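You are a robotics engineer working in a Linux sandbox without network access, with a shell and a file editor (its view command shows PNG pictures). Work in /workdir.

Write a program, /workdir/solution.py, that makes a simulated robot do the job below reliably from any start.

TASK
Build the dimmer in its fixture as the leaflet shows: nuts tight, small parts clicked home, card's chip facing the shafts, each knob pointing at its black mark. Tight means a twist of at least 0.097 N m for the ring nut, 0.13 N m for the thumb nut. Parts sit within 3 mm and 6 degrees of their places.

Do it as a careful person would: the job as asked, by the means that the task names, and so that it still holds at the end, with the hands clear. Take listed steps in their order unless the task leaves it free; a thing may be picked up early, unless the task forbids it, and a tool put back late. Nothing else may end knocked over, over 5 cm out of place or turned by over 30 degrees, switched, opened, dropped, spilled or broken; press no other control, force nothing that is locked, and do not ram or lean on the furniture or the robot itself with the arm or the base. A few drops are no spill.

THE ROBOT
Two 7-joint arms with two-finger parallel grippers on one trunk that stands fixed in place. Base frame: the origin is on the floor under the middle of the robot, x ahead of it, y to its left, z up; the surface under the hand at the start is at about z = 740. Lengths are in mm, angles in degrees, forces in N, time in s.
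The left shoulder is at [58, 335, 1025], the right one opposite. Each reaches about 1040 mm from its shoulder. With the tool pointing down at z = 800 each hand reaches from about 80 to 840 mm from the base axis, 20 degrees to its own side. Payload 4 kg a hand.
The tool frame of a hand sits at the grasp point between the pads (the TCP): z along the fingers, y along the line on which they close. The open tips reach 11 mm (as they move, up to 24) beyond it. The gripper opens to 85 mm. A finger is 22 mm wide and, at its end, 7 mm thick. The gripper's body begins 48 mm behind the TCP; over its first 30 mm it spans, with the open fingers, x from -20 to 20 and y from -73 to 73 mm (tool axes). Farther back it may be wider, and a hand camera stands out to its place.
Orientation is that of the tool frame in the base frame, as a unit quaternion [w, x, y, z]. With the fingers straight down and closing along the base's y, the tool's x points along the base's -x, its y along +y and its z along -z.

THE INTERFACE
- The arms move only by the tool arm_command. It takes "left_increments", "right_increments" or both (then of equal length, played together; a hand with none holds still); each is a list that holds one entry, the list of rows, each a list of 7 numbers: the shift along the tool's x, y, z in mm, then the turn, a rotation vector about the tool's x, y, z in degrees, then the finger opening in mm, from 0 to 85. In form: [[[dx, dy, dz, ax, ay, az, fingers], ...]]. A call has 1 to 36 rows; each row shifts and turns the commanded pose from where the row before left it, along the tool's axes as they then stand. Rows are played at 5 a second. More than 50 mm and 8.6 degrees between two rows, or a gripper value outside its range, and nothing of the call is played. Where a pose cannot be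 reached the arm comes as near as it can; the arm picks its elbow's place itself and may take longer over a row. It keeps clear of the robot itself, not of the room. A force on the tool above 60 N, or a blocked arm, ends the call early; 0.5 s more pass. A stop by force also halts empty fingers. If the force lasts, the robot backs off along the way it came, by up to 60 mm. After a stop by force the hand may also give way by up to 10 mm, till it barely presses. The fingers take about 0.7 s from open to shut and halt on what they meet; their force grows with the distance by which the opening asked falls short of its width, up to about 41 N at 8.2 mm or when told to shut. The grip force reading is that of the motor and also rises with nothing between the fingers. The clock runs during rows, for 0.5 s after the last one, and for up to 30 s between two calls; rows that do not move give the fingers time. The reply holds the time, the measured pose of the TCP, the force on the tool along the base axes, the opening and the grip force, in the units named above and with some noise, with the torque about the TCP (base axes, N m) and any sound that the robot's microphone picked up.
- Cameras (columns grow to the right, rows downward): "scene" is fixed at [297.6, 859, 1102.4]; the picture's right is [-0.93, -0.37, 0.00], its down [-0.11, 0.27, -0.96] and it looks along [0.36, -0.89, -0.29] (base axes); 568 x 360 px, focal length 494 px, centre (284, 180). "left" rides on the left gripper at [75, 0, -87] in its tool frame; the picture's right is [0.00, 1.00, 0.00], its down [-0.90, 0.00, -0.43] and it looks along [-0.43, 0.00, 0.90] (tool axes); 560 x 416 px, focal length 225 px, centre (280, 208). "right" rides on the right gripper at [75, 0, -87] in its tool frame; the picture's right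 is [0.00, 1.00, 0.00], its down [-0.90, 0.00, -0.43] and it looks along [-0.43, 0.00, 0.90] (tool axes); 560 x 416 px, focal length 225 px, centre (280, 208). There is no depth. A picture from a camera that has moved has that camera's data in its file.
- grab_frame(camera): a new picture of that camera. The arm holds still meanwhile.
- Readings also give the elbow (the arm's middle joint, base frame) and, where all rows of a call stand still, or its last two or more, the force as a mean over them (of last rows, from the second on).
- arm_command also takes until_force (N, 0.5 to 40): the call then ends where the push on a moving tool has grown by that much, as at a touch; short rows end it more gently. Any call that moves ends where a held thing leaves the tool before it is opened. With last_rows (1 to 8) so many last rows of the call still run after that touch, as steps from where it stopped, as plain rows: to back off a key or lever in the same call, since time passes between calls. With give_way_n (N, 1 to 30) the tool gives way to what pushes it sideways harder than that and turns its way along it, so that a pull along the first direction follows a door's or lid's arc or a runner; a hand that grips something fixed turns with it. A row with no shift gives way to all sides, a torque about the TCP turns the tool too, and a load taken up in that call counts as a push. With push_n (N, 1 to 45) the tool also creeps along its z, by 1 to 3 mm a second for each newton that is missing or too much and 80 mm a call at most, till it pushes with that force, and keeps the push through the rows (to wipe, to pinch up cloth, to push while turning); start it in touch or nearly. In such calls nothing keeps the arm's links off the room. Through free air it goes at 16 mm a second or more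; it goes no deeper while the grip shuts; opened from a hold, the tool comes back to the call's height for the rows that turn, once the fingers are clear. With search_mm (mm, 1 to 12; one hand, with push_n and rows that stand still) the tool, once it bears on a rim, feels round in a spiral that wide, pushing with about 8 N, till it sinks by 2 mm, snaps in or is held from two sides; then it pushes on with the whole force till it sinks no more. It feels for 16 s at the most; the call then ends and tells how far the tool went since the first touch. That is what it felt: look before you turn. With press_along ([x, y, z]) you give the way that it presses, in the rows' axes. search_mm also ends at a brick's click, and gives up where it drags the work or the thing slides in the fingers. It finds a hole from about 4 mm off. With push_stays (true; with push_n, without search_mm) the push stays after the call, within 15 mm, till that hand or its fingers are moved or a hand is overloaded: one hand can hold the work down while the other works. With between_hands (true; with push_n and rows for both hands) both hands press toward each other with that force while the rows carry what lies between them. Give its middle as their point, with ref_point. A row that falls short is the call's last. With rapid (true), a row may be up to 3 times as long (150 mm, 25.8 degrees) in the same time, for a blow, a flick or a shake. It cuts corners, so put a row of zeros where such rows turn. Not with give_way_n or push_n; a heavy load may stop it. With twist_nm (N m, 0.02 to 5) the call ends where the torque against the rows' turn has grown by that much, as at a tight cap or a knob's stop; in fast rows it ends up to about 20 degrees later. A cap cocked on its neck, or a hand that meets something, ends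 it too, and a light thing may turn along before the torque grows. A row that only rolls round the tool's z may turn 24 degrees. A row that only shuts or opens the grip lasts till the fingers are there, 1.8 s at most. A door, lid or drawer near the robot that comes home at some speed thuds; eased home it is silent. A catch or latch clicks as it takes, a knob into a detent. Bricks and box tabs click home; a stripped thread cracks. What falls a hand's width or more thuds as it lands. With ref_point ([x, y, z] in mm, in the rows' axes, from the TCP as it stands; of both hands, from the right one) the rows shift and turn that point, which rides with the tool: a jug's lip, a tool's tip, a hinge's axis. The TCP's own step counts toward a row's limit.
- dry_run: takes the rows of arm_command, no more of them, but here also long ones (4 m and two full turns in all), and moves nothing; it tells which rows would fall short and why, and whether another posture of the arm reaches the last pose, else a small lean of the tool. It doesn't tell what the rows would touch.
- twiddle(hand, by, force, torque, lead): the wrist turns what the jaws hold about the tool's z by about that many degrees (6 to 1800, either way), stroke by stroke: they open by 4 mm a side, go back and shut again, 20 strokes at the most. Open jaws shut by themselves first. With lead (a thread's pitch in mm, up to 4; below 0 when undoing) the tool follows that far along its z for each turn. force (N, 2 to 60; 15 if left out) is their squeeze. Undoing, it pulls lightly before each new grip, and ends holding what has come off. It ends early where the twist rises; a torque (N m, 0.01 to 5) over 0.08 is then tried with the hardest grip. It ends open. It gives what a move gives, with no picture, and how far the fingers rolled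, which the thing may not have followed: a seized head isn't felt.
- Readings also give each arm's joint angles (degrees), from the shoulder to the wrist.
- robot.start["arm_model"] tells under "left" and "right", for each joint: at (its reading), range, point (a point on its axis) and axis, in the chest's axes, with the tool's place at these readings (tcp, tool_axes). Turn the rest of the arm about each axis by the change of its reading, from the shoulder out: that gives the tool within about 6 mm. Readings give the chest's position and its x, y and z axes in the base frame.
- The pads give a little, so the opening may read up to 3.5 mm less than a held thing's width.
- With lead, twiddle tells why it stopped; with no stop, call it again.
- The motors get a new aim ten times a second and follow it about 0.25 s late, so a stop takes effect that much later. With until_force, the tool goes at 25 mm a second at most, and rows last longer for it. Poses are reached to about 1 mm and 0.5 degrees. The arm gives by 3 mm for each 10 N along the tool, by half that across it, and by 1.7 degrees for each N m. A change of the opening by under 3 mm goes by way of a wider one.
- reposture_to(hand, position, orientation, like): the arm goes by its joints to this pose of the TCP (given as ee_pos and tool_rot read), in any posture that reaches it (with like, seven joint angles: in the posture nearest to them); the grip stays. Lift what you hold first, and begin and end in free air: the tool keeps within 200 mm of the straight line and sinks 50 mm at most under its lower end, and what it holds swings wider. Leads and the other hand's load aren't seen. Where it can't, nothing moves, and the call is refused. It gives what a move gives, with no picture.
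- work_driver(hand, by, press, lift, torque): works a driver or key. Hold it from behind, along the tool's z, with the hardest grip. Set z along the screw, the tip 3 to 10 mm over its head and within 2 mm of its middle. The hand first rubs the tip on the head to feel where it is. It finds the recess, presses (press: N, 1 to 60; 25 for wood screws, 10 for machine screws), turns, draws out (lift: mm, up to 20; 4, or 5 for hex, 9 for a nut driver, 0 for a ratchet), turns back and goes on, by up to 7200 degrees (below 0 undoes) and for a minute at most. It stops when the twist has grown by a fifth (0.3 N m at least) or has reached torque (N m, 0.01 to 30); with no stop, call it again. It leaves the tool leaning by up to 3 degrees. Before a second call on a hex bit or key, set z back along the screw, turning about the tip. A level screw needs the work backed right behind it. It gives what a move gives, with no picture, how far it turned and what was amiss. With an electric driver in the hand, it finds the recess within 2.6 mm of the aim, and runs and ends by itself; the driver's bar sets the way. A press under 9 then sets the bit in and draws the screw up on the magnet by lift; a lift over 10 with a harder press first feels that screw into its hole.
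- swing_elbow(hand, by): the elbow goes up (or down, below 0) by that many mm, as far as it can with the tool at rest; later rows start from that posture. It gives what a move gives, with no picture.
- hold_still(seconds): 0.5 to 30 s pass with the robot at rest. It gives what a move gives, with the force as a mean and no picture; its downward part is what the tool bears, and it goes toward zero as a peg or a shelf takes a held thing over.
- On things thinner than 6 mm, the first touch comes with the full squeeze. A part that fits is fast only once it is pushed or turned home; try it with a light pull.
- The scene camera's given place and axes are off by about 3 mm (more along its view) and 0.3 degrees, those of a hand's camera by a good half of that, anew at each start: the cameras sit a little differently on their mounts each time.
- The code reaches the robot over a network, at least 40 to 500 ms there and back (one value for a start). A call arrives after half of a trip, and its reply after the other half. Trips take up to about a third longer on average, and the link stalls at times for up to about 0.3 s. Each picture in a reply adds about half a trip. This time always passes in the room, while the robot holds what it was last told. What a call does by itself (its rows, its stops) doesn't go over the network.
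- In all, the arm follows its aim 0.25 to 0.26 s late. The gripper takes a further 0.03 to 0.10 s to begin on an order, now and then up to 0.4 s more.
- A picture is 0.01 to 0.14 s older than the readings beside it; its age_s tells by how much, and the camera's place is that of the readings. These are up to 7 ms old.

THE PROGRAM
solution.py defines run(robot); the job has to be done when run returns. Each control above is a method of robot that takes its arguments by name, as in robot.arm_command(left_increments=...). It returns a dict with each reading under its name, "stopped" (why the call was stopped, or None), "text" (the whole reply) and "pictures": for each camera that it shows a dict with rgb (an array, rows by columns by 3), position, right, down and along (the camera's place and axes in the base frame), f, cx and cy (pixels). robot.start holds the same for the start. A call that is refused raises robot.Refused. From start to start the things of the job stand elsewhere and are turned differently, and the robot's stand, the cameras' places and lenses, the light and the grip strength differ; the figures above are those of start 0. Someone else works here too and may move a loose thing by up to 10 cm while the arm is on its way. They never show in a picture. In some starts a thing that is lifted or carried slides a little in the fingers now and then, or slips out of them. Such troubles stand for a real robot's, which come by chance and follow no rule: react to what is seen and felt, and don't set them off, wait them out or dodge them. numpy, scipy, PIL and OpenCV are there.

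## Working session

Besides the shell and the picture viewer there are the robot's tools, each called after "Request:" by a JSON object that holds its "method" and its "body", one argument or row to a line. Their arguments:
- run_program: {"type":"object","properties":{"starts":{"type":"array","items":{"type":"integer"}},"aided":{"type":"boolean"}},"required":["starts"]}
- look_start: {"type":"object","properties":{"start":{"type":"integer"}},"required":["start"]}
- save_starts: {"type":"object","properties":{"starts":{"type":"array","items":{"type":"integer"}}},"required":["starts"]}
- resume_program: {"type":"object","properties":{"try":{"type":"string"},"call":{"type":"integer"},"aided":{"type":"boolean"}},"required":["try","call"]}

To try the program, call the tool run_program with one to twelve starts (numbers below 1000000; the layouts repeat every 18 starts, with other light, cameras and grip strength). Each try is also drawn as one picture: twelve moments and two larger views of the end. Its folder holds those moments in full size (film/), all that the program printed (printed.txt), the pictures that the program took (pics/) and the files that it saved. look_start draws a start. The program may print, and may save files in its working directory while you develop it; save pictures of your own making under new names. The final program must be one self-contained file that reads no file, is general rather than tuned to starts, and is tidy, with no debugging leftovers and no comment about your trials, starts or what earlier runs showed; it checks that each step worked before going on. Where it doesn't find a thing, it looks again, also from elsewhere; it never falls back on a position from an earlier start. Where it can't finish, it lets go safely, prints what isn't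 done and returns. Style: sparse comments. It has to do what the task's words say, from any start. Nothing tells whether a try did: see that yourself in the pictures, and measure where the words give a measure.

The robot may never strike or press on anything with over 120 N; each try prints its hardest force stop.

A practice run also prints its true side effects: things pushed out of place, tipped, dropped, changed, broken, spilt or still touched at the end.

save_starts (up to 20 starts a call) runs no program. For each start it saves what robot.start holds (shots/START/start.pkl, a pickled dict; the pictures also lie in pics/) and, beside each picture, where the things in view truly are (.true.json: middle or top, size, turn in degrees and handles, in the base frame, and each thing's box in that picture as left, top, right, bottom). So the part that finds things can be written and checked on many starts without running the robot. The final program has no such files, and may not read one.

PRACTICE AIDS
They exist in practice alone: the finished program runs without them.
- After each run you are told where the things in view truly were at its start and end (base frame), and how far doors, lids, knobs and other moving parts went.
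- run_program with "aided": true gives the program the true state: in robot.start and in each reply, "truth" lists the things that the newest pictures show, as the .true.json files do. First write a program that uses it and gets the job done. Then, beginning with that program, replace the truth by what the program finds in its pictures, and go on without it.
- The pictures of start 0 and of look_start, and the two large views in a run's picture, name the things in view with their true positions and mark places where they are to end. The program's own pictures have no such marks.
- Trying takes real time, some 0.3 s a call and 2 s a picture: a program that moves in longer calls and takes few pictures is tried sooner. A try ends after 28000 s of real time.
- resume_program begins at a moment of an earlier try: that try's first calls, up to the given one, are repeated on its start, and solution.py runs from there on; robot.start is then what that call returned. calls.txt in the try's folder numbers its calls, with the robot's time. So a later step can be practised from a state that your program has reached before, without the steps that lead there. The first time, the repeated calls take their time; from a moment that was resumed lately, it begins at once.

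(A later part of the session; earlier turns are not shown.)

```bash
cd /workdir && sed -n 1,400p src/f_job.py
```

```text
# ---------------------------------------------------------------- the job

@dataclasses.dataclass(eq=False)
class Step:
    """A part and its seat on the base part; rim is the height over the seat at which it first can touch."""
    name: str
    kind: Kind
    base: Kind
    seat: np.ndarray
    rim: float
    push: float = 0.0
    thread: float = 0.0
    pitch: float = 0.0
    torque: float = 0.0

    @property
    def top(self):
        return self.kind.shape.bounds[1][2]


MARK = 135.0
CLICKS = ("snap", "click")
STEPS = [
    Step("board", board_kind, fixture_kind, flat(0, 0, 20), 7),
    Step("relay", relay_kind, board_kind, flat(13, 40, 2.5), 4.5, push=18),
    Step("card", card_kind, board_kind, flat(13, 0, 2), 5.3, push=14),
    Step("fuse", fuse_kind, board_kind, flat(13, -40.6, 9.5), 6.5, push=26),
    Step("cover", cover_kind, fixture_kind, flat(0, 0, 14), 55),
    *[Step(f"{side} thumb nut", thumb_kind, fixture_kind, flat(0, y, 44), 13, thread=4.8, pitch=0.8, torque=0.13)
      for side, y in (("left", STUD_Y), ("right", -STUD_Y))],
    *[Step(f"ring nut of the {colour} channel", ring_kind, board_kind, flat(SHAFT_X, y, 24), 25,
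           thread=5.4, pitch=0.9, torque=0.097) for colour, y in CHANNELS.items()],
    *[Step(f"{colour} lens", lens_kinds[colour], cover_kind, flat(LENS_X, y, 24), 6, push=12)
      for colour, y in CHANNELS.items()],
    *[Step(f"{colour} knob", knob_kinds[colour], board_kind, flat(SHAFT_X, y, 35, MARK), 14, push=15)
      for colour, y in CHANNELS.items()],
]
IN_TRAY = {card_kind: flat(25, 45, 4), fuse_kind: flat(24.5, -45, 15.3)}
# Places to look from, beside the fixture: x, y outward, height, yaw, lean.
STATIONS = [(-50, 215, 160, 10, 0), (50, 215, 150, 179, 25), (-95, 125, 160, -15, 0), (70, 335, 150, 170, 25),
            (-75, 345, 160, 35, 0), (70, 125, 150, 190, 30)]
FIXTURE_VIEWS = [(30, 50, 95, 0, 30), (20, 50, 110, 0, 0), (-10, 40, 110, 90, 0), (-30, 50, 110, 179, 12)]
PARK = (-120, 400, 160, 170, 0)


class Job:
    def __init__(self, robot):
        self.robot = robot
        self.arms = [Arm(robot, name) for name in ("left", "right")]
        self.middle = BENCH
        self.built, self.loose, self.views = [Thing(fixture_kind, np.eye(4))], [], []
        self.in_tray, self.dismissed, self.lying, self.lost = set(IN_TRAY), [], [], {}
        self.placed, self.dropped, self.wary, self.rolled = False, False, False, 0.0

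    # ------------------------------------------------------------ moving

    def assembly(self, arm):
        return [Thing(thing.kind, arm.fixture @ thing.pose) for thing in self.built]

    @property
    def frame(self):
        """The fixture's pose for planning; each arm has its own, which differs a little."""
        return self.arms[0].fixture

    def heard(self, *sounds):
        return any(sound in arm.sounds for arm in self.arms for sound in sounds)

    def listen_anew(self):
        for arm in self.arms:
            arm.sounds = ""

    def other(self, arm):
        return self.arms[arm is self.arms[0]]

    def handiest(self, T):
        """The arm to work at this pose in the fixture's frame, and the place as that arm has it."""
        def cost(arm):
            tool = downward(apply(arm.fixture, T[:3, 3]) + Z * 25)
            return max(arm.stretch(tool), 715) + apart(arm.now, tool) / 100

        arm = min(self.arms, key=cost)
        return arm, apply(arm.fixture, T[:3, 3])

    def station(self, arm, x, y, height, yaw, lean):
        return arm.eased(downward(self.middle + (x, y * arm.side, height), yaw * arm.side, lean))

    def headroom(self, arm, T, P):
        """How far the tool has to rise from T for its points P to pass over everything."""
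        P = apply(T, P)
        least = 86 if not arm.load else 24 if any(thing.kind is cover_kind for thing in self.built) else 34
        rise = self.middle[2] + least - P[:, 2].min()
        for thing in self.assembly(arm) + self.loose if arm.load else ():
            Q, (low, high) = apply(inv(thing.ground), P), thing.kind.shape.bounds
            over = ((Q > low - 22) & (Q < high + 22))[:, :2].all(1)
            if over.any():
                rise = max(rise, thing.skin[:, 2].max() + 12 - P[over, 2].min())
        return rise

    def route(self, arm, target):
        """Up, across at a safe height and down again, keeping away from the leaflet behind the fixture."""
        corners = []
        if apart(arm.aim, target) > 60:
            corners = [shifted(T, -X * max(T[0, 3] - self.middle[0] - 40, 0)) for T in (arm.aim, target)]
        path = arm.path([*corners, target], 17 if arm.load else 28)
        P = gripper(round(max(arm.width, arm.fingers))).skin[::3]
        if arm.load:
            P = np.vstack([P, apply(arm.load.pose, arm.load.kind.shape.skin)])
        heights = np.array([T[2, 3] + self.headroom(arm, arm.eased(T, REACH + 2), P) for T in path])
        steps = abs(np.subtract.outer(*[np.arange(len(path))] * 2))
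        heights = (heights - 12 * np.maximum(steps - 1, 0)).max(1)
        if not arm.load:
            heights = np.maximum(heights, [T[2, 3] for T in path])
        return [arm.eased(pose((*T[:2, 3], z), T[:3, :3]), REACH + 2) for T, z in zip(path, heights)]

    def travel(self, arm, target, fingers=None):
        """Takes the tool to the target, or with a load to a place above it; the other hand keeps away."""
        other = self.other(arm)
        if apart(other.now, self.station(other, *PARK)) > 40:
            self.travel_alone(other, self.station(other, *PARK))
        self.travel_alone(arm, target, fingers)

    def travel_alone(self, arm, target, fingers=None):
        way = self.route(arm, target)
        reply = arm.go(*way, *[target] * (not arm.load), fingers=fingers, speed=21 if arm.load else 32, rest=3)
        self.check_grip(arm)
        if reply["stopped"] or apart(arm.now, target) > 12:
            raise Trouble(f"the {arm.name} hand did not get to its place: {reply['stopped']}")

    def both_to(self, station):
        moves = {}
        for arm in self.arms:
            target = self.station(arm, *station)
            moves[arm] = arm.rows(self.route(arm, target) + [target], 85)
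        together(moves, rest=3)

    # ------------------------------------------------------------ looking

    def find_fixture(self):
        pictures = self.robot.start["pictures"]
        views = [View(arm.eye, pictures[arm.name], arm.width) for arm in self.arms]
        views.append(View(Eye(pictures["scene"], np.eye(4)), pictures["scene"]))
        for station in STATIONS:
            for T, _ in slab_guesses(fixture_kind, views, BENCH, 1):
                self.middle = T[:3, 3]
                if all(self.calibrate(arm, T) for arm in self.arms):
                    self.middle = np.mean([arm.fixture[:3, 3] for arm in self.arms], 0)
                    return
            self.middle = BENCH
            self.both_to(station)
            views = views[-4:] + [arm.look() for arm in self.arms]
        raise Trouble("the fixture was not found")

    def calibrate(self, arm, T):
        views = []
        for station in FIXTURE_VIEWS:
            self.travel(arm, self.station(arm, *station))
            views.append(arm.look())
        arm.fixture = calibrate(arm.eye, T, views)
        return arm.fixture is not None

    def large(self, arm):
        return self.assembly(arm) + [thing for thing in self.loose if thing.kind.large]

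    def survey(self, wanted):
        """Looks over the bench from one pair of places after another, till a part of this kind is seen."""
        self.loose, self.views, seen = [], [], []
        if wanted.large and self.wary:
            seen += self.look_round(*self.handiest(np.eye(4)), 170)
        elif wanted in self.lost:
            seen += self.look_round(*self.handiest(flat(*self.lost[wanted][:2, 3], 0)), 110)
        for k in range(0, len(STATIONS), 2):
            views = []
            for station in STATIONS[k:k + 2]:
                self.both_to(station)
                views += [arm.look() for arm in self.arms]
            self.views, seen = self.views or views, seen + views
            for kind in (tray_kind, cover_kind, board_kind):
                if all(thing.kind is not kind for thing in self.built + self.loose):
                    self.loose += self.large_part(kind, views, seen if kind is wanted and self.wary else ())
            self.note(find_small(views, self.middle, self.large(self.arms[0])))
            if not self.candidates(wanted) and not wanted.large:
                self.note(self.fallen(wanted, seen, lambda p: on_bench(p, self.middle)))
            if self.candidates(wanted):
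                return
        self.in_tray, self.dismissed = set(IN_TRAY), []
        raise Trouble(f"no {wanted.name} was found")

    def large_part(self, kind, views, after_fall):
        """The part, if it lies flat in the views or askew in those taken after a fall."""
        others = self.large(self.arms[0])
        found = find_large(kind, views, self.middle, others)
        score = found.score if found else 0
        if after_fall and score < 0.7:
            askew = find_askew(kind, after_fall, self.middle, others)
            if askew.score > max(score + 0.05, 0.52):
                return [askew]
        return [found] if score > 0.45 else []

    def fallen(self, kind, views, near):
        """Parts of this kind in any position, where nothing else is known to stand."""
        arm = self.arms[0]
        taken = [thing for thing in self.assembly(arm) + self.loose if not thing.kind.large and thing.score > 0.75]

        def vacant(p):
            return near(p) and clearance(p[None], taken) > 3

        return find_fallen(kind, views, self.middle, self.large(arm), vacant)

    def note(self, things):
        """Takes up what was seen. Where a part's ends look alike, which is which is remembered."""
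        for thing in things:
            if thing.kind is ring_kind or thing.kind.shape is KNOB and thing.lies and not thing.inverted:
                if any(apart(thing.pose, T) < 25 and thing.pose[:3, 2] @ T[:3, 2] < -0.5 for T in self.lying):
                    thing.turn_over()
                self.lying += [thing.pose] if thing.lies else []
        self.loose = [old for old in self.loose if old.kind.large
                      or all(apart(old.ground, new.ground) > 12 for new in things)] + things

    def candidates(self, kind):
        if kind in self.in_tray:
            return [Thing(kind, thing.pose @ IN_TRAY[kind]) for thing in self.loose if thing.kind is tray_kind]
        return [thing for thing in self.loose if thing.kind is kind and thing.score > 0.5
                and all(apart(thing.pose, T) > 20 for T in self.dismissed)]

    def look_round(self, arm, p, height=75):
        """Pictures of the place p from up to three sides."""
        for yaw in (180, 110, 250):
            tool = arm.eased(downward(p + Z * height, arm.bearing(p) + yaw))
            rise = max(self.headroom(arm, tool, gripper(85).skin) - 6, 0)
            self.travel(arm, arm.eased(shifted(tool, unit(tool[:3, 0] * (1, 1, 0)) * -25 + Z * rise)), 85)
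            yield arm.look()

    def look_closely(self, arm, thing):
        """Renews what is known of the things around the part, and returns it as it now stands."""
        kind, view = thing.kind, arm.look()
        in_tray = kind in self.in_tray
        for old in [old for old in self.loose if old.kind.large and apart(old.pose, thing.pose) < 100]:
            self.loose.remove(old)
            needed = old.kind is (tray_kind if in_tray else kind)
            new = settle_on(old, [view], self.large(arm))
            if new.score < 0.5 and needed:
                new = find_large(old.kind, [view], self.middle, self.large(arm))
            self.loose += [new] if new and new.score > 0.45 else [] if needed else [old]
        self.loose = [other for other in self.loose if other is not thing]

        def near(p):
            return np.linalg.norm(p[:2] - thing.at[:2]) < 150

        def nearest():
            found = [new for new in self.candidates(kind) if near(new.at)]
            return min(found, key=lambda new: apart(new.pose, thing.pose), default=None)

        self.note(find_small([view], self.middle, self.large(arm), near))
        seen = nearest()
        if in_tray and seen and (kind is card_kind or kind in self.lost) and not in_holder(view, seen):
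            self.in_tray.discard(kind)
            in_tray = seen = None
        sure = seen and seen.score > 0.7 and apart(seen.pose, thing.pose) < 12 and not thing.fall and not self.wary
        if not (sure or in_tray or kind.large):
            self.loose = [other for other in self.loose if other is not seen]
            found = self.fallen(kind, [view, *self.look_round(arm, (seen or thing).at)], near)
            self.note([dataclasses.replace(new, seer=arm) for new in found])
            seen = nearest()
        return seen

    # ------------------------------------------------------------ planning

    def obstacles(self, thing):
        stored = [other for kind in self.in_tray - {thing.kind} for other in self.candidates(kind)]
        return self.assembly(self.arms[0]) + [other for other in self.loose if other is not thing] + stored

    def meeting(self, taker, hold):
        """The part's pose for a handover: both hands lean alike, each from its own side, above everything."""
        half = between(hold.tool[:3, 2], -Z) / 2
        ways = [rot(X * -half * taker.side) @ Z, rot(X * half * taker.side) @ -Z]
        R = Rotation.align_vectors(ways, [Z, hold.tool[:3, 2]])[0].as_matrix()
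        low = apply(pose(R=R) @ hold.tool, gripper(round(hold.width)).skin)[:, 2].min()
        return pose((np.clip(self.middle[0] - 110, 480, 560), self.middle[1], self.middle[2] + 90 - low), R)

    def plan(self, thing, goals, before=None):
        """How to bring the part to one of the goals; one that lies goes from hand to hand."""
        kind, here = thing.kind, self.obstacles(before or thing)
        fixed = [part for part in self.assembly(self.arms[0]) if (kind, part.kind) != (fuse_kind, card_kind)]
        if not thing.lies:
            return choose(self.arms, kind.grips, thing.pose, goals, here, fixed)
        best = Plan()
        for giver, hold in itertools.product(self.arms, stub_grips(thing)):
            taker, opening = self.other(giver), hold.width + SPARE
            T = self.meeting(taker, hold)
            cost = hold.cost + posture_cost(giver, thing.pose @ hold.tool, opening, here)
            if cost < best.cost and giver.reaches(T @ hold.tool):
                ends = goals if kind is card_kind else turned(pose(T[:3, 3]), range(0, 360, 90))
                then = choose([taker], high_grips(kind, hold), T, ends, [(gripper(round(hold.width)), T @ hold.tool)],
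                              fixed)
                if cost + then.cost < best.cost:
                    best = Plan(cost + then.cost, giver, hold, T, then)
        return best

    def free_spots(self, thing):
        """Level poses on the bench at which the survey showed nothing but bench, the handiest first."""
        low, high = thing.kind.shape.bounds if thing.kind.large else np.outer((-1, 1), (22, 22, 0))
        P = lattice(np.arange(low[0] - 16, high[0] + 20, 8), np.arange(low[1] - 16, high[1] + 20, 8), [0])
        cells, share = seen_from_above(self.views, ("bench",), self.middle, 0)
        own = thing.kind.shape.distance(apply(inv(thing.pose), cells.reshape(-1, 3))).reshape(share.shape) < 6
        free, spots, large = (share > 0.3) | own, [], thing.kind.large
        for other in self.loose:
            if other is not thing and not other.kind.large:
                free &= np.linalg.norm(cells - other.at, axis=2) > 14
        for x, y, yaw in lattice(range(-180, 161, 20), range(-400, 381, 20), range(0, 180, 15 if large else 45)):
            T = flat(*self.middle + (x, y, 0), yaw)
            i, j = np.rint((apply(T, P) - cells[0, 0])[:, :2].T / CELL).astype(int)
            if free[i.clip(0, free.shape[0] - 1), j.clip(0, free.shape[1] - 1)].all():
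                spots += turned(T, (0, 180))
        near = thing.pose if large else pose(self.middle - X * 110)
        spots.sort(key=lambda T: apart(T, near) + 5 * max(
            min(np.linalg.norm((T[:3, 3] - arm.shoulder)[:2]) for arm in self.arms) - 640, 0))
        alike = 25 if thing.kind.period or thing.lies or thing.kind.shape is KNOB else 180
        kept = []
        for T in spots:
            if len(kept) < 60 and all(apart(T, U) > 50 or between(T[:3, 0], U[:3, 0]) > alike for U in kept):
                kept.append(T)
                yield T

    def plan_stop(self, thing, goals):
        """A plan for setting the part down where it can be gripped anew."""
        here, best = self.obstacles(thing), Plan()
        rough, fall = rough_grips(thing, self.middle[2], here), thing.fall if thing.lies else 0
        attitude = rest = thing.kind.rests[fall]
        if any(grip.makeshift for grip in rough):
            under = flat(*thing.centre[:2], thing.skin[:, 2].min() - 3, heading(thing.ground[:3, 0]))
            attitude = inv(under) @ thing.pose
        for tried, spot in enumerate(self.free_spots(thing)):
            if self.plan(Thing(thing.kind, spot @ rest, fall=fall), goals, thing).cost < 18:
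                plan = choose(self.arms, rough, thing.pose, [spot @ attitude], here, here)
                best = min(best, plan, key=lambda plan: plan.cost)
            if best.cost < 12 + tried / 2:
                break
        return best

    def plan_tipping(self, thing):
        """A plan for letting the part go nearly a quarter turn closer to upright, or else for moving it."""
        here, spots, best = self.obstacles(thing), list(self.free_spots(thing))[:32], Plan()
        starts = turned(thing.pose, range(0, 360, thing.kind.period or 45)) if thing.inverted else [thing.pose]
        for turn, above, choices in ((75, 7, corner_grips(thing)), (0, 3, rough_grips(thing, self.middle[2], here))):
            end = pose(R=rot(Y * -turn)) @ thing.rest
            end = shifted(end, Z * (above - apply(end, thing.kind.shape.skin)[:, 2].min()))
            for T in starts if best.cost > 30 else ():
                plan = choose(self.arms, choices, T, [spot @ end for spot in spots], here, here)
                if plan.cost < best.cost:
                    best, thing.pose = plan, T
        return best

    # ------------------------------------------------------------ fetching

    def fetch(self, kind, goals):
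        """Picks up a part of this kind with a grip that suits one of the goals; returns that plan."""
        for _ in range(12):
            if not self.candidates(kind):
                self.survey(kind)
            thing = min(self.candidates(kind), key=lambda thing: -thing.score if kind not in NUTS else
                        apart(thing.pose, goals[0]) - 2000 * min(thing.score, 0.7) + 500 * thing.lies)
            if thing.askew:
                plan, direct = self.plan_stop(thing, goals), None
            elif thing.inverted or thing.lies and not kind.stub:
                plan, direct = self.plan_tipping(thing), None
            else:
                plan = direct = self.plan(thing, goals)
                if plan.cost > 25 and kind not in self.in_tray:
                    plan = min(plan, self.plan_stop(thing, goals), key=lambda plan: plan.cost)
            for cover in self.candidates(cover_kind) if plan.arm is None and not kind.large else ():
                if 0 < clearance(thing.centre[None], [cover], 30) < 30 and thing.at[2] < cover.at[2] + 25:
                    thing, plan = cover, self.plan_stop(cover, self.seats(STEPS[4]))
            if plan.arm is None:
                self.dismissed.append(thing.pose)
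                raise Trouble(f"the {kind.name} is out of reach")
            arm, seen = plan.arm, self.approach(plan, thing)
            if seen is None:
                continue
            # A fuse that fell back may lie askew on its holder; it shows well only on the bench.
            unsure = kind is fuse_kind and kind in self.in_tray and self.wary
            self.take(arm, seen, plan.grip)
            if plan.then:
                arm = self.hand_over(plan)
            if unsure or plan.then and kind is not card_kind:
                self.set_aside(arm)
            elif plan is direct:
                return plan.then or plan
            else:
                self.put_down(arm, plan.goal)
        raise Trouble(f"the {kind.name} could not be picked up")

    def approach(self, plan, thing):
        """Hovers over the part and returns it as it now stands, unless that calls for another plan."""
        arm, kind, tool = plan.arm, thing.kind, thing.pose @ plan.grip.tool
        up = max(42, max(self.middle[2] + 56, thing.ground[2, 3] + 50) + tip_depth(plan.grip.width) - tool[2, 3])
        hover, opening = arm.eased(shifted(tool, Z * up)), min(plan.grip.width + 24, 85)
        self.travel(arm, hover, opening)
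        if plan.grip.makeshift and thing.seer is arm:
```

```bash
cd /workdir && sed -n 400,800p src/f_job.py
```

```text
        if plan.grip.makeshift and thing.seer is arm:
            return thing
        seen = self.look_closely(arm, thing)
        if seen is None:
            self.dismissed += [thing.pose] if thing.score < 0.7 or self.wary and kind not in IN_TRAY else []
            return None
        if abs(seen.pose[2, 2]) > 0.9 and kind.period < 360 and (seen.fall or kind.shape is not KNOB):
            turn = wrap(heading(thing.pose[:3, 0]) - heading(seen.pose[:3, 0]))
            seen.pose = turned(seen.pose, [180 * round(turn / 180) if kind.period else turn])[0]
        if apart(seen.ground, thing.ground) > 12 or np.linalg.norm(rotvec(inv(thing.pose) @ seen.pose)) > 15:
            return None
        cost = posture_cost(arm, seen.pose @ plan.grip.tool, plan.grip.width + SPARE, self.obstacles(seen))
        if plan.grip.makeshift or seen.askew or cost > plan.cost + 20:
            return None
        if arm.error(hover)[0] > 5:
            self.travel(arm, hover, opening)
        return seen

    def grasp(self, arm, thing, grip, way):
        """Comes in against the direction way and shuts the fingers on the part."""
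        tool, opening = thing.pose @ grip.tool, grip.width + SPARE
        tips = apply(tool, Z * tip_depth(grip.width)) @ way - 11 * abs(tool[:3, 0] @ way)
        clear = min((thing.skin @ way).max() - tips + 4, (arm.at - tool[:3, 3]) @ way)
        arm.go(arm.eased(shifted(tool, way * clear), REACH + 2), fingers=opening, speed=5, rest=3, until_force=6)
        touch = 2.0 * (grip.makeshift or thing.kind is card_kind and thing.lies)
        if not arm.reply["stopped"]:
            arm.settle(shifted(tool, -way * touch), 0.9, 2, speed=5, until_force=5)
        if arm.error(tool)[0] > 2.5 + touch / 2:
            raise Trouble(f"the fingers did not get round the {thing.kind.name}")
        arm.grip(0)
        slack = 6 if grip.makeshift else {fuse_kind: 1.2, cover_kind: 5}.get(thing.kind, 2)
        if not (1.2 if grip.makeshift else grip.width - min(slack, 2.5)) < arm.width < grip.width + slack:
            width = arm.width
            arm.grip(max(opening, width + RELEASE))
            raise Trouble(f"the fingers closed to {width} mm on the {thing.kind.name}")
        miss = apply(inv(arm.now), tool[:3, 3]) * (1, 0, 1)
        arm.load = Thing(thing.kind, pose(miss) @ inv(grip.tool), fall=thing.fall if thing.lies else 0)
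        arm.held = arm.width

    def take(self, arm, thing, grip):
        self.in_tray.discard(thing.kind)
        self.grasp(arm, thing, grip, thing.ground[:3, 2])
        self.lying = [T for T in self.lying if apart(T, thing.pose) > 25]
        self.loose = [other for other in self.loose if other is not thing]
        arm.go(shifted(arm.aim, Z * 12), speed=4)
        self.check_grip(arm)

    def check_grip(self, arm):
        if arm.load and (arm.width < arm.held - 2.5 or "left the tool" in (arm.reply["stopped"] or "")):
            raise Trouble(f"the {arm.load.kind.name} slipped in the fingers or out of them")

    def hand_over(self, plan):
        giver, taker, grip = plan.arm, plan.then.arm, plan.then.grip
        self.travel(giver, plan.goal @ inv(giver.load.pose))
        giver.settle(plan.goal @ inv(giver.load.pose), speed=15)
        self.check_grip(giver)
        thing = Thing(giver.load.kind, giver.now @ giver.load.pose)
        self.travel_alone(taker, shifted(thing.pose @ grip.tool, thing.pose[:3, 2] * 50), grip.width + SPARE)
        self.grasp(taker, thing, grip, thing.pose[:3, 2])
        self.let_go(giver, 50, -giver.now[:3, 2])
        self.check_grip(taker)
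        return taker

    def set_aside(self, arm):
        """Puts the held part on a free piece of bench, or the upright card back into its slot."""
        thing, others = Thing(arm.load.kind, arm.now @ arm.load.pose, fall=arm.load.fall), self.obstacles(arm.load)
        slotted = thing.kind is card_kind and not thing.fall
        slots = [tray.pose @ IN_TRAY[card_kind] for tray in others if tray.kind is tray_kind and slotted]
        for T in itertools.chain(slots, (spot @ thing.rest for spot in self.free_spots(thing))):
            if posture_cost(arm, shifted(T, Z * 8) @ inv(arm.load.pose), arm.held + SPARE, others) < 14:
                self.put_down(arm, T)
                self.in_tray |= {card_kind} if any(T is slot for slot in slots) else set()
                return
        raise Trouble(f"there is no free place for the {thing.kind.name}")

    def put_down(self, arm, T):
        tool = T @ inv(arm.load.pose)
        self.travel(arm, tool)
        arm.go(shifted(tool, Z * 14), speed=5, until_force=4)
        if not arm.reply["stopped"]:
            arm.go(shifted(tool, -Z * 10), speed=1.5, until_force=3)
        self.note([arm.load.kind.at_rest(T, self.middle[2])])
        self.let_go(arm)

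    def let_go(self, arm, far=45, way=Z, aside=None):
        arm.load = None
        arm.grip(min(arm.width + RELEASE, 85))
        if aside is not None:
            arm.go(shifted(arm.aim, aside), rest=2)
        arm.go(shifted(arm.aim, way * 6), arm.eased(shifted(arm.aim, way * far), REACH + 2), speed=10, rest=3)

    # ------------------------------------------------------------ fitting

    def see_load(self, arm):
        """Finds out whether the part has slid or turned in the fingers."""
        view = arm.look()
        kind, T = arm.load.kind, view.tool @ arm.load.pose
        frame = flat(*apply(view.tool, Z * 18), heading(cross(view.tool[:3, 1], Z)))
        tipped = [frame @ pose(R=rot(Y * a)) @ inv(frame) @ T for a in (range(-8, 9) if kind.large else [0])]
        U = sweep(kind.shape, tipped, -np.outer(np.arange(0, 12 if kind.large else 6, 0.5), Z), [view])[0]
        loose = (1, 0, 4, 0, 3, 0.5) if kind.large else (0.3, 0, 4, 0, 0, 0)
        U = fit(kind.shape, T, [view], loose, frame=frame, start=U)
        gain = support(kind.shape, U, [view])[0] - support(kind.shape, T, [view])[0]
        if kind.large and gain > -0.05 or kind is not fuse_kind and gain > 0.15 and T[2, 3] - U[2, 3] > 2.5:
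            arm.load.pose = inv(view.tool) @ U
        if kind.shape is KNOB:
            angle, clearly = pointer(view, view.tool @ arm.load.pose)
            if clearly > 0.2 and abs(wrap(angle - heading(T[:3, 0]))) > 3.5:
                raise Trouble(f"the {kind.name} points another way than it did")

    def insert(self, arm, step, seat):
        """Brings the held part onto its seat, a nut onto its thread, the fuse into the mouth of its clips."""
        self.travel(arm, seat @ inv(arm.load.pose))
        for attempt, aside in enumerate((0, 0, 1.5, -1.5, 3, -3) if step.kind is fuse_kind else (0, 0, 0)):
            arm.settle(arm.eased(shifted(seat @ inv(arm.load.pose), Z * (step.rim + 9)), REACH + 2), 1.5, 2,
                       speed=5, until_force=5)
            self.check_grip(arm)
            self.see_load(arm)
            tool = shifted(seat, X * aside) @ inv(arm.load.pose)
            arm.settle(arm.eased(shifted(tool, Z * (step.rim + 3)), REACH + 4), 0.6, 3, speed=3)
            if step.rim > 40:
                arm.go(shifted(tool, Z * 30), speed=4, until_force=4, rest=2)
            arm.go(shifted(tool, -Z * 2.5), speed=1.5, until_force=4)
            self.check_grip(arm)
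            if step.kind is ring_kind and not attempt and arm.at[2] < tool[2, 3] + 2:
                arm.load.turn_over()
                raise Trouble(f"the {step.name} slid over its thread: it is upside down")
            sunk = tool[2, 3] + step.thread + (5.3 if step.kind is fuse_kind else 1.5)
            if not self.heard(*CLICKS) and step.kind is not fuse_kind and (step.push or arm.at[2] > sunk):
                arm.play([arm.still()] * 3, push_n=step.push or 9, search_mm=2.5 + 1.5 * attempt,
                         press_along=[float(v) for v in -arm.now[2, :3]])
                self.check_grip(arm)
            if self.heard(*CLICKS) or arm.at[2] < sunk and step.kind not in (relay_kind, card_kind):
                return
            arm.go(shifted(arm.aim, Z * (tool[2, 3] + step.rim + 4 - arm.aim[2, 3])), speed=4)
        raise Trouble(f"the {step.name} did not go into its place")

    def seats(self, step):
        seat = self.frame @ next(thing for thing in self.built if thing.kind is step.base).pose @ step.seat
        return turned(seat, range(0, 360, 360 if step.kind.shape is KNOB else step.kind.period or 15))

    def place(self, step, plan):
        kind, arm, seat = step.kind, plan.arm, plan.arm.fixture @ inv(self.frame) @ plan.goal
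        self.listen_anew()
        self.insert(arm, step, seat)
        # The back of a finger at the fuse's end would brush the card and pull it out.
        self.let_go(arm, aside=-Y * RELEASE / 2 if kind is fuse_kind else None)
        if kind.large:
            view, others = arm.look(), self.assembly(arm)
            seat = fit(kind.shape, seat, [view], (0.5, 0.5, 0, 0, 0, 0.3), others=others)
            if support(kind.shape, seat, [view], others)[0] < 0.45:
                raise Trouble(f"the {step.name} does not sit as it should")
        self.count_in(arm, kind, seat)

    def count_in(self, arm, kind, seat):
        self.built.append(Thing(kind, inv(arm.fixture) @ seat))
        self.placed, self.rolled = True, 0.0

    def unplace(self):
        thing = self.built.pop()
        self.lost[thing.kind], self.placed = thing.pose, False

    def look_at_seat(self, step):
        """Counts a small part as placed if it has dropped right onto its seat."""
        seat, shape = inv(self.frame) @ self.seats(step)[0], step.kind.shape
        if not step.kind.large and apart(self.lost[step.kind], seat) < 25:
            arm, p = self.handiest(seat)
            views, others, seat = list(self.look_round(arm, p)), self.assembly(arm), arm.fixture @ seat
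            shifts = lattice((-1, 0, 1), (-1, 0, 1), step.thread + np.arange(0, min(step.rim - 1.5, 5), 0.5))
            seen = judge(Thing(step.kind, sweep(shape, [seat], shifts, views, others)[0]), views, others)
            if support(*seen, views, others)[0] > 0.5 and (seen.score > 0.3 or step.kind is ring_kind):
                self.count_in(arm, step.kind, seat)
                self.listen_anew()

    def press_home(self, step):
        """Presses on the part with the shut finger tips, and tells whether it is home."""
        arm, p = self.handiest(self.built[STEPS.index(step) + 1].pose)
        tool = arm.over(p + Z * step.top, 180, 0)
        self.travel(arm, arm.eased(shifted(tool, Z * 45)), 0)
        arm.settle(shifted(tool, Z * 10), speed=5, until_force=5)
        self.listen_anew()
        arm.go(shifted(tool, -Z * 4), speed=1.5, until_force=3)
        if arm.reply["stopped"] and not self.heard(*CLICKS):
            arm.go(shifted(tool, -Z * (GIVE * step.push + 3)), speed=1.5, until_force=step.push)
        home = self.heard(*CLICKS) or abs(arm.at[2] - tool[2, 3]) < 1.5
        arm.go(shifted(arm.aim, Z * 8), speed=4)
        arm.go(arm.eased(shifted(tool, Z * 45), REACH + 2), speed=10, rest=3)
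        arm.grip(40)
        return home

    def shows_part(self):
        """Whether the last part's colour is seen in its place, if need be from several sides."""
        thing = self.built[-1]
        arm, p = self.handiest(thing.pose)
        shares = (silhouette(view, thing.kind, arm.fixture @ thing.pose) or 0
                  for view in itertools.chain([arm.look()], self.look_round(arm, p, 90)))
        return any(share > (0.15 if thing.kind.shape is LENS else 0.35) for share in shares)

    def screw_down(self, step):
        """Turns a nut till the twist has twice risen to well over the least that is asked."""
        arm, p = self.handiest(self.built[-1].pose)
        width, yaw, full = step.kind.grips[0].width, arm.bearing(p) + 255, 360 * step.thread / step.pitch
        p, stiff, stops = p + Z * (2.5 if step.kind is ring_kind else 4.5), False, 0
        self.travel(arm, arm.eased(arm.over(p + Z * 45, yaw, width)), width + SPARE)
        for stroke in range(12):
            up = max(step.thread - step.pitch * self.rolled / 360, 1.0)
            arm.settle(arm.over(p + Z * up, yaw, width), 0.7, 3, fingers=width + SPARE, speed=5, until_force=5)
            if arm.reply["stopped"]:
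                raise Trouble(f"the fingers did not get round the {step.name}")
            if not stroke:
                margin = float(np.clip(arm.grip(0)[arm.name + "_grasp_force"] / 22, 1.25, 1.5))
                if abs(arm.width - width) > 2:
                    self.unplace()
                    raise Trouble(f"the {step.name} is not on its thread")
                arm.grip(width + SPARE)
            crossed = stiff and self.rolled < 0.7 * full
            way, turn = (-1, 150) if crossed else (1, 60 if stiff else 900 if self.rolled < full + 360 else 360)
            reply = arm.read(self.robot.twiddle(hand=arm.name, by=way * turn, lead=way * step.pitch,
                                                torque=step.torque * margin))
            arm.aim, arm.fingers = arm.now, min(arm.width, 85)
            self.rolled += way * abs(reply["fingers rolled"])
            stiff = not crossed and any(words in (reply["stopped"] or "") for words in ("torque asked", "too hard"))
            if stiff:
                stops += 1
            elif self.rolled < full:
                stops = 0
            else:
                margin = max(margin - 0.05, 1.1)  # weak fingers slip before the twist gets that high
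            if stops > 1:
                return self.let_go(arm)
        raise Trouble(f"the {step.name} did not come tight")

    def check_pointer(self, step):
        """A fitted knob cannot be turned: one that is off its mark is pulled off and set on anew."""
        seat = self.built[-1].pose
        arm, p = self.handiest(seat)
        readings = (pointer(view, arm.fixture @ seat) for view in self.look_round(arm, p, 70))
        angle = next((angle for angle, clearly in readings if clearly > 0.2), None)
        if angle is None:
            raise Trouble(f"the pointer of the {step.name} was not seen")
        off = wrap(angle - heading((arm.fixture @ seat)[:3, 0]))
        if abs(off) < 4.8:
            return
        seat, others = turned(seat, [off])[0], self.assembly(self.arms[0])[:-1]
        plan = choose(self.arms, step.kind.grips, self.frame @ seat, self.seats(step), others, others)
        if plan.arm:
            arm, knob = plan.arm, Thing(step.kind, plan.arm.fixture @ seat)
            self.travel(arm, arm.eased(shifted(knob.pose @ plan.grip.tool, Z * 42)), plan.grip.width + SPARE)
            self.grasp(arm, knob, plan.grip, Z)
            self.listen_anew()
            arm.go(shifted(arm.aim, Z * 8), speed=2, until_force=25, rest=2)
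            if self.heard("pop"):
                self.unplace()
                arm.go(shifted(arm.aim, Z * (step.rim + 4)), speed=2)
                self.place(step, plan)
            else:
                arm.go(knob.pose @ plan.grip.tool, speed=1.5, until_force=15, rest=2)
                self.let_go(arm)
        raise Trouble(f"the {step.name} was {off:.0f} degrees off its mark")

    def do(self, step):
        pressed = self.placed
        if self.dropped and not self.placed:
            self.look_at_seat(step)
        self.dropped = False
        if not self.placed:
            self.place(step, self.fetch(step.kind, self.seats(step)))
        popped = self.heard("pop")
        if step.thread:
            self.screw_down(step)
        elif step.push:
            home = self.heard(*CLICKS) or self.press_home(step)
            if not self.shows_part() or pressed and not home:
                self.unplace()
                raise Trouble(f"the {step.name} is not in its place")
            if not home:
                raise Trouble(f"the {step.name} did not click home")
        if popped or self.heard("pop"):
            self.mend(step)
        if step.kind.shape is KNOB:
            self.check_pointer(step)
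        self.placed, self.dismissed = False, []

    def mend(self, step):
        """Something has popped out of its catch: presses on each part that lies open."""
        for earlier in itertools.takewhile(lambda earlier: not earlier.kind.large, STEPS[STEPS.index(step)::-1]):
            if earlier.push and not self.press_home(earlier):
                raise Trouble(f"the {earlier.name} has come loose")

    # ------------------------------------------------------------ recovering

    def retreat(self, arm, always=False):
        """Opens a hand and takes it away from the bench or from the other hand."""
        if np.linalg.norm(arm.at - self.other(arm).at) < 120:
            self.let_go(arm, 35, -arm.now[:3, 2])
        elif always or arm.at[2] < self.middle[2] + 110:
            self.let_go(arm, 35)

    def abandon(self, arm):
        """Lets go of a part that is no longer held as it was; one that still hangs in the fingers is lowered first."""
        self.lost[arm.load.kind], self.dropped = inv(arm.fixture) @ arm.now @ arm.load.pose, True
        if arm.width > 1.2:
            arm.go(shifted(arm.aim, Z * (self.middle[2] + 25 - arm.at[2])), speed=3, until_force=3)
        self.retreat(arm, always=True)

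    def back_off(self):
        """Puts down what a hand still holds, and raises the hands."""
        for arm in self.arms:
            if arm.load and arm.grip(0)[arm.name + "_width"] < (arm.held - 2.5 if arm.load.kind.large else 1.2):
                self.abandon(arm)
        for arm in sorted(self.arms, key=lambda arm: arm.load is not None):
            if arm.load:
                arm.held = arm.width
                arm.go(arm.eased(shifted(arm.aim, Z * 5), REACH + 2), speed=4)
            else:
                self.retreat(arm)
            if arm.cramped:
                arm.go_home()
            if arm.load:
                self.set_aside(arm)
        self.loose = []

    def persist(self, name, action, *arguments):
        """Tries an action a few times, backing off after each failure."""
        for attempt in range(8):
            self.wary = attempt > 0
            try:
                if self.wary:
                    self.back_off()
                return action(*arguments)
            except Exception as trouble:
                print(f"{name}: {trouble}")
        raise Trouble(f"gave up on the {name}")

    def withdraw(self):
        try:
            self.back_off()
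            self.both_to(PARK)
        except Exception as trouble:
            print(f"withdrawing: {trouble}")
            for arm in self.arms:
                if arm.load:
                    self.abandon(arm)
                self.retreat(arm)


def run(robot):
    job, left = Job(robot), list(STEPS)
    try:
        job.persist("fixture", job.find_fixture)
        while left:
            job.persist(left[0].name, job.do, left[0])
            left.pop(0)
    except Trouble as trouble:
        print(f"{trouble}; not done:", ", ".join(step.name for step in left))
    job.withdraw()
```

```bash
cd /workdir && cat src/e_find.py
```

```text
# ---------------------------------------------------------------- finding things

CELL = 4.0


def seen_from_above(views, colours, middle, height):
    """A grid of points at this height over the bench, and the share of views in which each has these colours."""
    P = middle + np.stack([*np.mgrid[-100:101, -140:141] * CELL, np.full((201, 281), height)], 2)
    total, seen = np.zeros((2, *P.shape[:2]), np.float32)
    for view in views:
        u = view.project(P).astype(np.float32)
        labels = cv2.remap(view.labels, u, None, cv2.INTER_NEAREST, borderValue=LABEL["hidden"])
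        total += coloured(labels, colours)
        seen += labels != LABEL["hidden"]
    return P, np.where(seen > 0, total / np.maximum(seen, 1), 0.25).astype(np.float32)


def slab_guesses(kind, views, middle, count):
    """Poses at which a large part's top face fits the colours seen from above."""
    _, _, z, hx, hy, hz = kind.shape.boxes[0]
    P, chart = seen_from_above(views, kind.colours, middle, z + hz)
    n = int((np.hypot(hx, hy) + 12) / CELL)
    Q = np.stack([*np.mgrid[-n:n + 1, -n:n + 1] * CELL, np.zeros((2 * n + 1, 2 * n + 1))], 2)
    yaws, scores = np.arange(-88, 92, 4), []
    for yaw in yaws:
        out = abs(Q @ rot(Z * yaw))[..., :2] - (hx, hy)
        face = (out.max(2) < 0) & (out.max(2) > (-12 if kind is fixture_kind else -hx))
        bands = [(abs(out[..., k] - 8) < 5) & (out[..., 1 - k] < 0) for k in (0, 1)]
        scores.append(np.minimum(*[cv2.filter2D(chart, -1, np.float32(face / face.sum() - band / band.sum()))
                                   for band in bands]))
    best, yaw = np.max(scores, 0), yaws[np.argmax(scores, 0)]
    for _ in range(count):
        peak = np.unravel_index(best.argmax(), best.shape)
        if best[peak] > 0.2:
            yield flat(*P[peak][:2], middle[2], yaw[peak]), best[peak]
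        best[np.linalg.norm(P - P[peak], axis=2) < 70] = 0


def settle_on(thing, views, others=(), span=5.0, turn=3.0):
    """The part nearby on the same floor, as its edges show it."""
    kind, angles = thing.kind, np.arange(-turn, turn + 0.1, 1.5 if thing.kind.large else 6)
    poses = [T @ thing.rest for T in turned(thing.ground, angles)]
    T, _ = sweep(kind.shape, poses, grid(span, max(span / 6, 0.6)), views, others)
    T = fit(kind.shape, T, views, frame=T @ inv(thing.rest), others=others)
    return Thing(kind, T, support(kind.shape, T, views, others)[0], thing.fall)


def find_large(kind, views, middle, others=()):
    found = []
    for T, _ in slab_guesses(kind, views, middle, 4):
        if clearance(apply(T, [(0, 0, 1)]), others) > 0:
            near = [view for view in views if view.shows(apply(T, kind.shape.points[::5])).mean() > 0.2]
            found += [settle_on(Thing(kind, guess), near, others, 12, 4.5) for guess in turned(T, (0, 180)) if near]
        if found and max(thing.score for thing in found) > 0.6:
            break
    return max(found, key=lambda thing: thing.score, default=None)


def fit_askew(kind, place, roll, views):
    """The raised or tilted pose over this place on the bench that suits the edges best."""
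    poses = [place @ pose(R=rot(Z * yaw) @ rot((pitch, roll, 0)))
             for pitch, yaw in lattice(range(-18, 19, 6), (-6, -2, 2, 6))]
    poses = [shifted(T, Z * (place[2, 3] - apply(T, kind.shape.skin)[:, 2].min())) for T in poses]
    shifts = lattice(range(-15, 16, 3), range(-9, 10, 3), range(0, 45, 4)) @ place[:3, :3].T
    return fit(kind.shape, sweep(kind.shape, poses, shifts, views)[0], views, (20,) * 6, (6, 5, 4, 4, 3, 3, 2, 2, 1.5))


def find_askew(kind, views, middle, others):
    """A large part that has fallen into the fixture or onto other things."""
    guesses = [Thing(kind, shifted(T, -Z * height), score) for height in (0, 15, 30)
               for T, score in slab_guesses(kind, views, middle + Z * height, 4) if T[0, 3] < middle[0] + 280]
    best = Thing(kind, others[0].pose, 0.0)
    for guess in [best, *distinct(guesses, 0, 30)[:4]]:
        seen = [view.shows(apply(guess.pose, kind.shape.points[::5])).mean() for view in views]
        near = [views[k] for k in np.argsort(seen)[-3:] if seen[k] > 0.3]
        for place, roll in itertools.product(turned(guess.pose, (0, 180)) if near else (), (0, -16, 16)):
            T = fit_askew(kind, place, roll, near)
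            share = max(silhouette(view, kind, T) or 0 for view in views)
            score = support(kind.shape, T, near, others)[0] * min(share / 0.45, 1)
            if score > best.score and apply(T, kind.shape.skin)[:, 2].min() > middle[2] - 5:
                best = Thing(kind, T, score)
        if best.score > 0.64:
            break
    return best


def floor_under(p, table, others):
    """The height of the bench at p, or of the large thing that lies there."""
    heights = [table]
    for shape, T in others:
        x, y, _ = apply(inv(T), p)
        heights += [T[2, 3] + z + hz for bx, by, z, hx, hy, hz in shape.boxes
                    if hx > 20 and abs(x - bx) < hx and abs(y - by) < hy]
    return max(heights)


def lookalike(view, kind, window=np.s_[:]):
    """The pixels that may belong to a part of this kind."""
    return coloured(view.labels[window], kind.colours) & (kind is not fuse_kind or view.ceramic[window])


def silhouette(view, kind, T, bench_around=False):
    """The share of the part's colours on its face, less that just outside its outline; None if too little shows."""
    corners = view.project(apply(T, kind.shape.skin))
    low, high = np.floor(corners.min(0) - 6).astype(int), np.ceil(corners.max(0) + 7).astype(int)
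    if (low < -6).any() or (high > view.size + 6).any():
        return None
    low, high = np.maximum(low, 0), np.minimum(high, view.size)
    window = np.s_[low[1]:high[1], low[0]:high[0]]
    labels = view.labels[window]

    def paint(solids):
        mask = np.zeros(labels.shape, np.uint8)
        for P in solids:
            u = np.rint(8 * (view.project(apply(T, P)) - low)).astype(np.int32)
            cv2.fillConvexPoly(mask, cv2.convexHull(u), 1, shift=3)
        return mask

    whole, upright = paint(kind.shape.solids), T[2, 2] > 0.9
    face = paint(kind.face.solids) if kind.face and upright else whole
    inside = cv2.erode(face, None) > paint([bore(kind)] if kind.bore and upright else [])
    band = cv2.dilate(whole, None, iterations=3) > cv2.dilate(whole, None)
    clear, own = labels != LABEL["hidden"], lookalike(view, kind, window)
    if (inside & clear).sum() <= 0.7 * inside.sum() or not (band & clear).any():
        return None
    ground = (labels[band & clear] == LABEL["bench"]).mean() if bench_around else 1
    return (own[inside & clear].mean() - own[band & clear].mean()) * min(0.6 + ground, 1)


def bore(kind):
    return kind.bore * around(ROUND) + Z * kind.shape.bounds[1][2]


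def hull(pixels):
    """The middle and the area of the pixels' convex hull."""
    m = cv2.moments(cv2.convexHull(pixels.astype(np.float32)))
    return np.array([m["m10"], m["m01"]]) / (m["m00"] + 1e-9), m["m00"]


def blobs(mask):
    mask = cv2.morphologyEx(mask.astype(np.uint8), cv2.MORPH_OPEN, np.ones((2, 2), np.uint8))
    contours = cv2.findContours(mask, cv2.RETR_LIST, cv2.CHAIN_APPROX_SIMPLE)[0]
    return [hull(contour - 0.5) for contour in contours if cv2.contourArea(contour, True) < -2]


def on_bench(p, middle):
    return abs(p[0] - middle[0]) < 400 and abs(p[1] - middle[1]) < 560


def small_guesses(kind, view, middle, others):
    """Poses at which a blob of the part's colour, or a nut's dark hole, has about the right size."""
    signs = [(shape.skin, coloured(view.labels, kind.colours)) for shape in (kind.shape, kind.face) if shape]
    if kind.bore:
        signs.append((bore(kind), view.holes))
    low = [thing for thing in others if thing.kind in (fixture_kind, tray_kind)]
    for P, mask in signs:
        for pixel, area in blobs(mask):
            p = view.meets(pixel, middle[2] + P[:, 2].mean())
            if on_bench(p, middle):
                T = flat(*p[:2], floor_under(p, middle[2], low))
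                centre, expected = hull(view.project(apply(T, P)))
                if 0.35 * expected < area < 1.8 * expected:
                    yield shifted(T, p - view.meets(centre, p[2]))


def hole_light(view, kind, T):
    """The brightness of the middle of a part's top, as a share of that around it."""
    top = Z * kind.shape.skin[:, 2].max()
    middle, rim = (view.colour(apply(T, top + r * around(np.arange(0, 360, 30)))).sum(1) for r in (1.0, 5.6))
    return middle.mean() / (np.median(rim) + 1)


def pointer(view, T):
    """The heading of the white line on a knob's top, and how clearly it stands out."""
    radii, across = np.arange(2.0, 7.6, 0.5), np.arange(-2.5, 2.6, 0.25)
    angles = np.arange(0, 360, 4)
    white = view.colour(apply(T, Z * 18.3 + radii[:, None, None] * around(angles))).min(2)
    ground, along = np.median(white), np.percentile(white, 35, axis=0)
    angle, aside = angles[white.mean(0).argmax()], 0.0
    for _ in range(3):
        out, side = around([angle, angle + 90])
        P = Z * 18.3 + radii[:, None, None] * out + (across + aside)[:, None] * side
        strip = view.colour(apply(T, P)).min(2) - ground
        weight = np.maximum(strip - 0.4 * strip.max(1, keepdims=True), 1e-3)
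        trust = np.minimum(weight.max(1), np.median(weight.max(1))) ** 2
        slope, aside = np.polyfit(radii, aside + (weight * across).sum(1) / weight.sum(1), 1, w=trust)
        angle += np.degrees(slope)
    return heading(T[:3, :3] @ around(angle)), (along.max() - ground) / (along.max() + 1)


def gloss(view, T):
    """How brightly the lights are mirrored in a lens's dome."""
    P = grid(4.6, 0.4)
    white = view.colour(apply(T, Z * 16.5 + P[np.linalg.norm(P, axis=1) < 4.6])).min(1)
    return np.percentile(white, 96) - np.percentile(white, 30)


def shows_pins(view, T):
    return view.glints[view.pixels(apply(T, grid(13, 1) + Z * 13))].sum() > 5


def marks_seen(view, kind, T):
    """For each of the part's marks that faces the camera, whether it shows."""
    found = []
    for points, colours in kind.marks:
        pixels = view.pixels(apply(T, points), [(kind.shape, T)])
        found += list(coloured(view.labels[pixels], colours) if colours else view.glints[pixels])
    return found


def in_holder(view, thing):
    """Whether the card or the fuse is in its place on the tray; there the fuse shows more by edges than by colour."""
    share = silhouette(view, thing.kind, thing.pose) or 0
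    return share + support(*thing, [view])[0] > 0.6 if thing.kind is fuse_kind else share > 0.3


def sighting(kind, view, T, table, others):
    """The part near T in this view, scored by outline, edges and marks."""
    if kind.period:
        thing = settle_on(Thing(kind, T), [view], others, 1.5, 90)
    else:
        T = fit(kind.shape, T, [view], (20, 20, 0, 0, 0, 0), (2, 1.5, 1.5), others=others)
        thing = Thing(kind, T, support(kind.shape, T, [view], others)[0])
    thing.score = (silhouette(view, kind, thing.pose, T[2, 3] < table + 1) or 0) * min(0.3 + thing.score, 1)
    if (hole_light(view, kind, thing.pose) < 0.6) != (kind in NUTS):
        thing.score *= 0.4
    if kind.shape in (KNOB, RELAY):
        angle, clearly = pointer(view, thing.pose)
        if (clearly > 0.2) != (kind.shape is KNOB):
            thing.score *= 0.6
        if kind.shape is KNOB:
            thing.pose = flat(*thing.at, angle)
    if kind.shape is LENS and gloss(view, thing.pose) < 45 or kind is relay_kind and shows_pins(view, thing.pose):
        thing.score *= 0.69
    return thing


def distinct(things, least, gap=12):
    kept = []
    for thing in sorted(things, key=lambda thing: -thing.score):
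        if thing.score > least and all(apart(thing.ground, other.ground) > gap for other in kept):
            kept.append(thing)
    return kept


def find_small(views, middle, others, near=lambda p: True):
    """The small parts that stand upright in these views, the surest first; near tells which places count."""
    found = []
    for kind, view in itertools.product(SMALL, views):
        for T in small_guesses(kind, view, middle, others):
            if not near(T[:3, 3]):
                continue
            heights = [10 if other.kind is tray_kind and kind.shape is LENS else 4 for other in others]
            free = all(clearance(apply(T, [Z * height]), [other]) > 3 for height, other in zip(heights, others))
            in_sight = view.shows(apply(T, [Z * kind.shape.bounds[1][2]]), others)[0]
            if free and in_sight and (silhouette(view, kind, T) or 0) > 0.3:
                thing = sighting(kind, view, T, middle[2], others)
                agree = [silhouette(second, kind, thing.pose) for second in views if second is not view
                         and second.shows(thing.skin, others).mean() > 0.8]
                agree = [share for share in agree if share is not None]
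                thing.score *= np.clip(0.6 + np.mean(agree), 0.6, 1) if agree else 0.95
                found.append(thing)
    return distinct(found, 0.45)


def fallen_guesses(kind, view, middle, others, near):
    """For each blob of the part's colour and each way to lie, the pose that fills the blob best."""
    levels = {middle[2], *[T[2, 3] + z + hz for shape, T in others for _, _, z, hx, _, hz in shape.boxes if hx > 20]}
    for pixel, area in blobs(lookalike(view, kind)):
        for level in sorted(levels, reverse=True):
            p = view.meets(pixel, level + 4)
            if floor_under(p, middle[2], others) >= level:
                break
        for fall, rest in enumerate(kind.rests if near(p) else ()):
            found = []
            for yaw in range(0, 360, 20 if kind.period or abs(rest[2, 2]) < 0.9 else 360):
                T = flat(*p[:2], level, yaw) @ rest
                centre, expected = hull(view.project(apply(T, kind.shape.skin)))
                if not 0.25 * expected < area < 2.5 * expected:
                    break
                T = shifted(T, p - view.meets(centre, p[2]))
                found.append(Thing(kind, T, silhouette(view, kind, T) or 0, fall))
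            best = max(found, key=lambda thing: thing.score, default=None)
            if best and best.score > 0.3:
                yield best
                yield Thing(kind, turned(best.ground, [180])[0] @ rest, best.score, fall)


def judge(thing, views, others):
    """Scores a part by how well its outline, edges and marks agree with the views."""
    kind, T, upright = thing.kind, thing.pose, thing.ground

    def outlined(U):
        return np.mean([share for share in (silhouette(view, kind, U) for view in views) if share is not None] or 0)

    thing.score = outlined(T) * min(0.3 + support(kind.shape, T, views, others)[0], 1)
    if kind is fuse_kind:
        thing.score -= max(0, *(outlined(T @ pose(Y * y)) for y in (-32, 32)))  # a stripe that goes on is no fuse
    marks = [seen for view in views for seen in marks_seen(view, kind, T)]
    thing.score *= 0.6 + np.mean(marks) if marks and thing.fall else 1
    if kind is ring_kind and T[2, 2] < -0.9:
        thing.score = 0.0  # its ends look alike; only the thread tells them apart
    if kind.shape is KNOB and abs(T[2, 2]) > 0.9:
        angle, clearly = max((pointer(view, upright) for view in views), key=lambda reading: reading[1])
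        thing.score *= 1 if (clearly > 0.3) == (not thing.fall) else 0.6
        thing.pose = T if thing.fall else flat(*thing.at, angle)
    return thing


def propped(thing, eye, views, others):
    """The part as it would lean on something or lie on top of it, on the line of sight from the eye."""
    kind, centre = thing.kind, thing.centre
    frame, sideways = pose(centre, thing.ground[:3, :3]), 20 * (kind is not fuse_kind)
    poses = [frame @ pose(R=rot(turn)) @ inv(frame) @ thing.pose
             for turn in lattice(range(-20, 21, 10), range(-sideways, sideways + 1, 10), (-7, 0, 7))]
    ray = np.outer(range(-6, 36, 2), eye - centre) / (eye - centre)[2]
    T = sweep(kind.shape, poses, (ray[:, None] + grid(2, 1)).reshape(-1, 3), views)[0]
    T = fit(kind.shape, T, views, (20, 20, 20, 20, sideways, 20), frame=T @ inv(thing.pose) @ frame, others=others)
    return Thing(kind, T, fall=thing.fall, askew=True)


def find_fallen(kind, views, middle, others, near):
    """Parts of this kind however they lie, the surest first; near tells which places count."""
    guesses = [(thing, view) for view in views for thing in fallen_guesses(kind, view, middle, others, near)]
    found = []
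    for guess, source in sorted(guesses, key=lambda guess: -guess[0].score)[:40]:
        seeing = [view for view in views if view.shows(guess.skin + 4 * Z, others).mean() > 0.7]
        if not seeing:
            continue
        thing = judge(settle_on(guess, seeing, others, 2.5, 12), seeing, others)
        found.append(thing)
        if len(seeing) > 1 and kind.period:
            leaning = propped(settle_on(guess, [source], (), 2.5, 12), source.camera[:3, 3], seeing[:4], others)
            cuts_in = (thing.fall or kind is fuse_kind) and clearance(thing.skin, others) < -1.3
            if cuts_in or leaning.centre[2] > thing.centre[2] + 3:
                found.append(judge(leaning, seeing, others))
                thing.score *= 0.8 if cuts_in else 1
    return distinct(found, 0.3)
```

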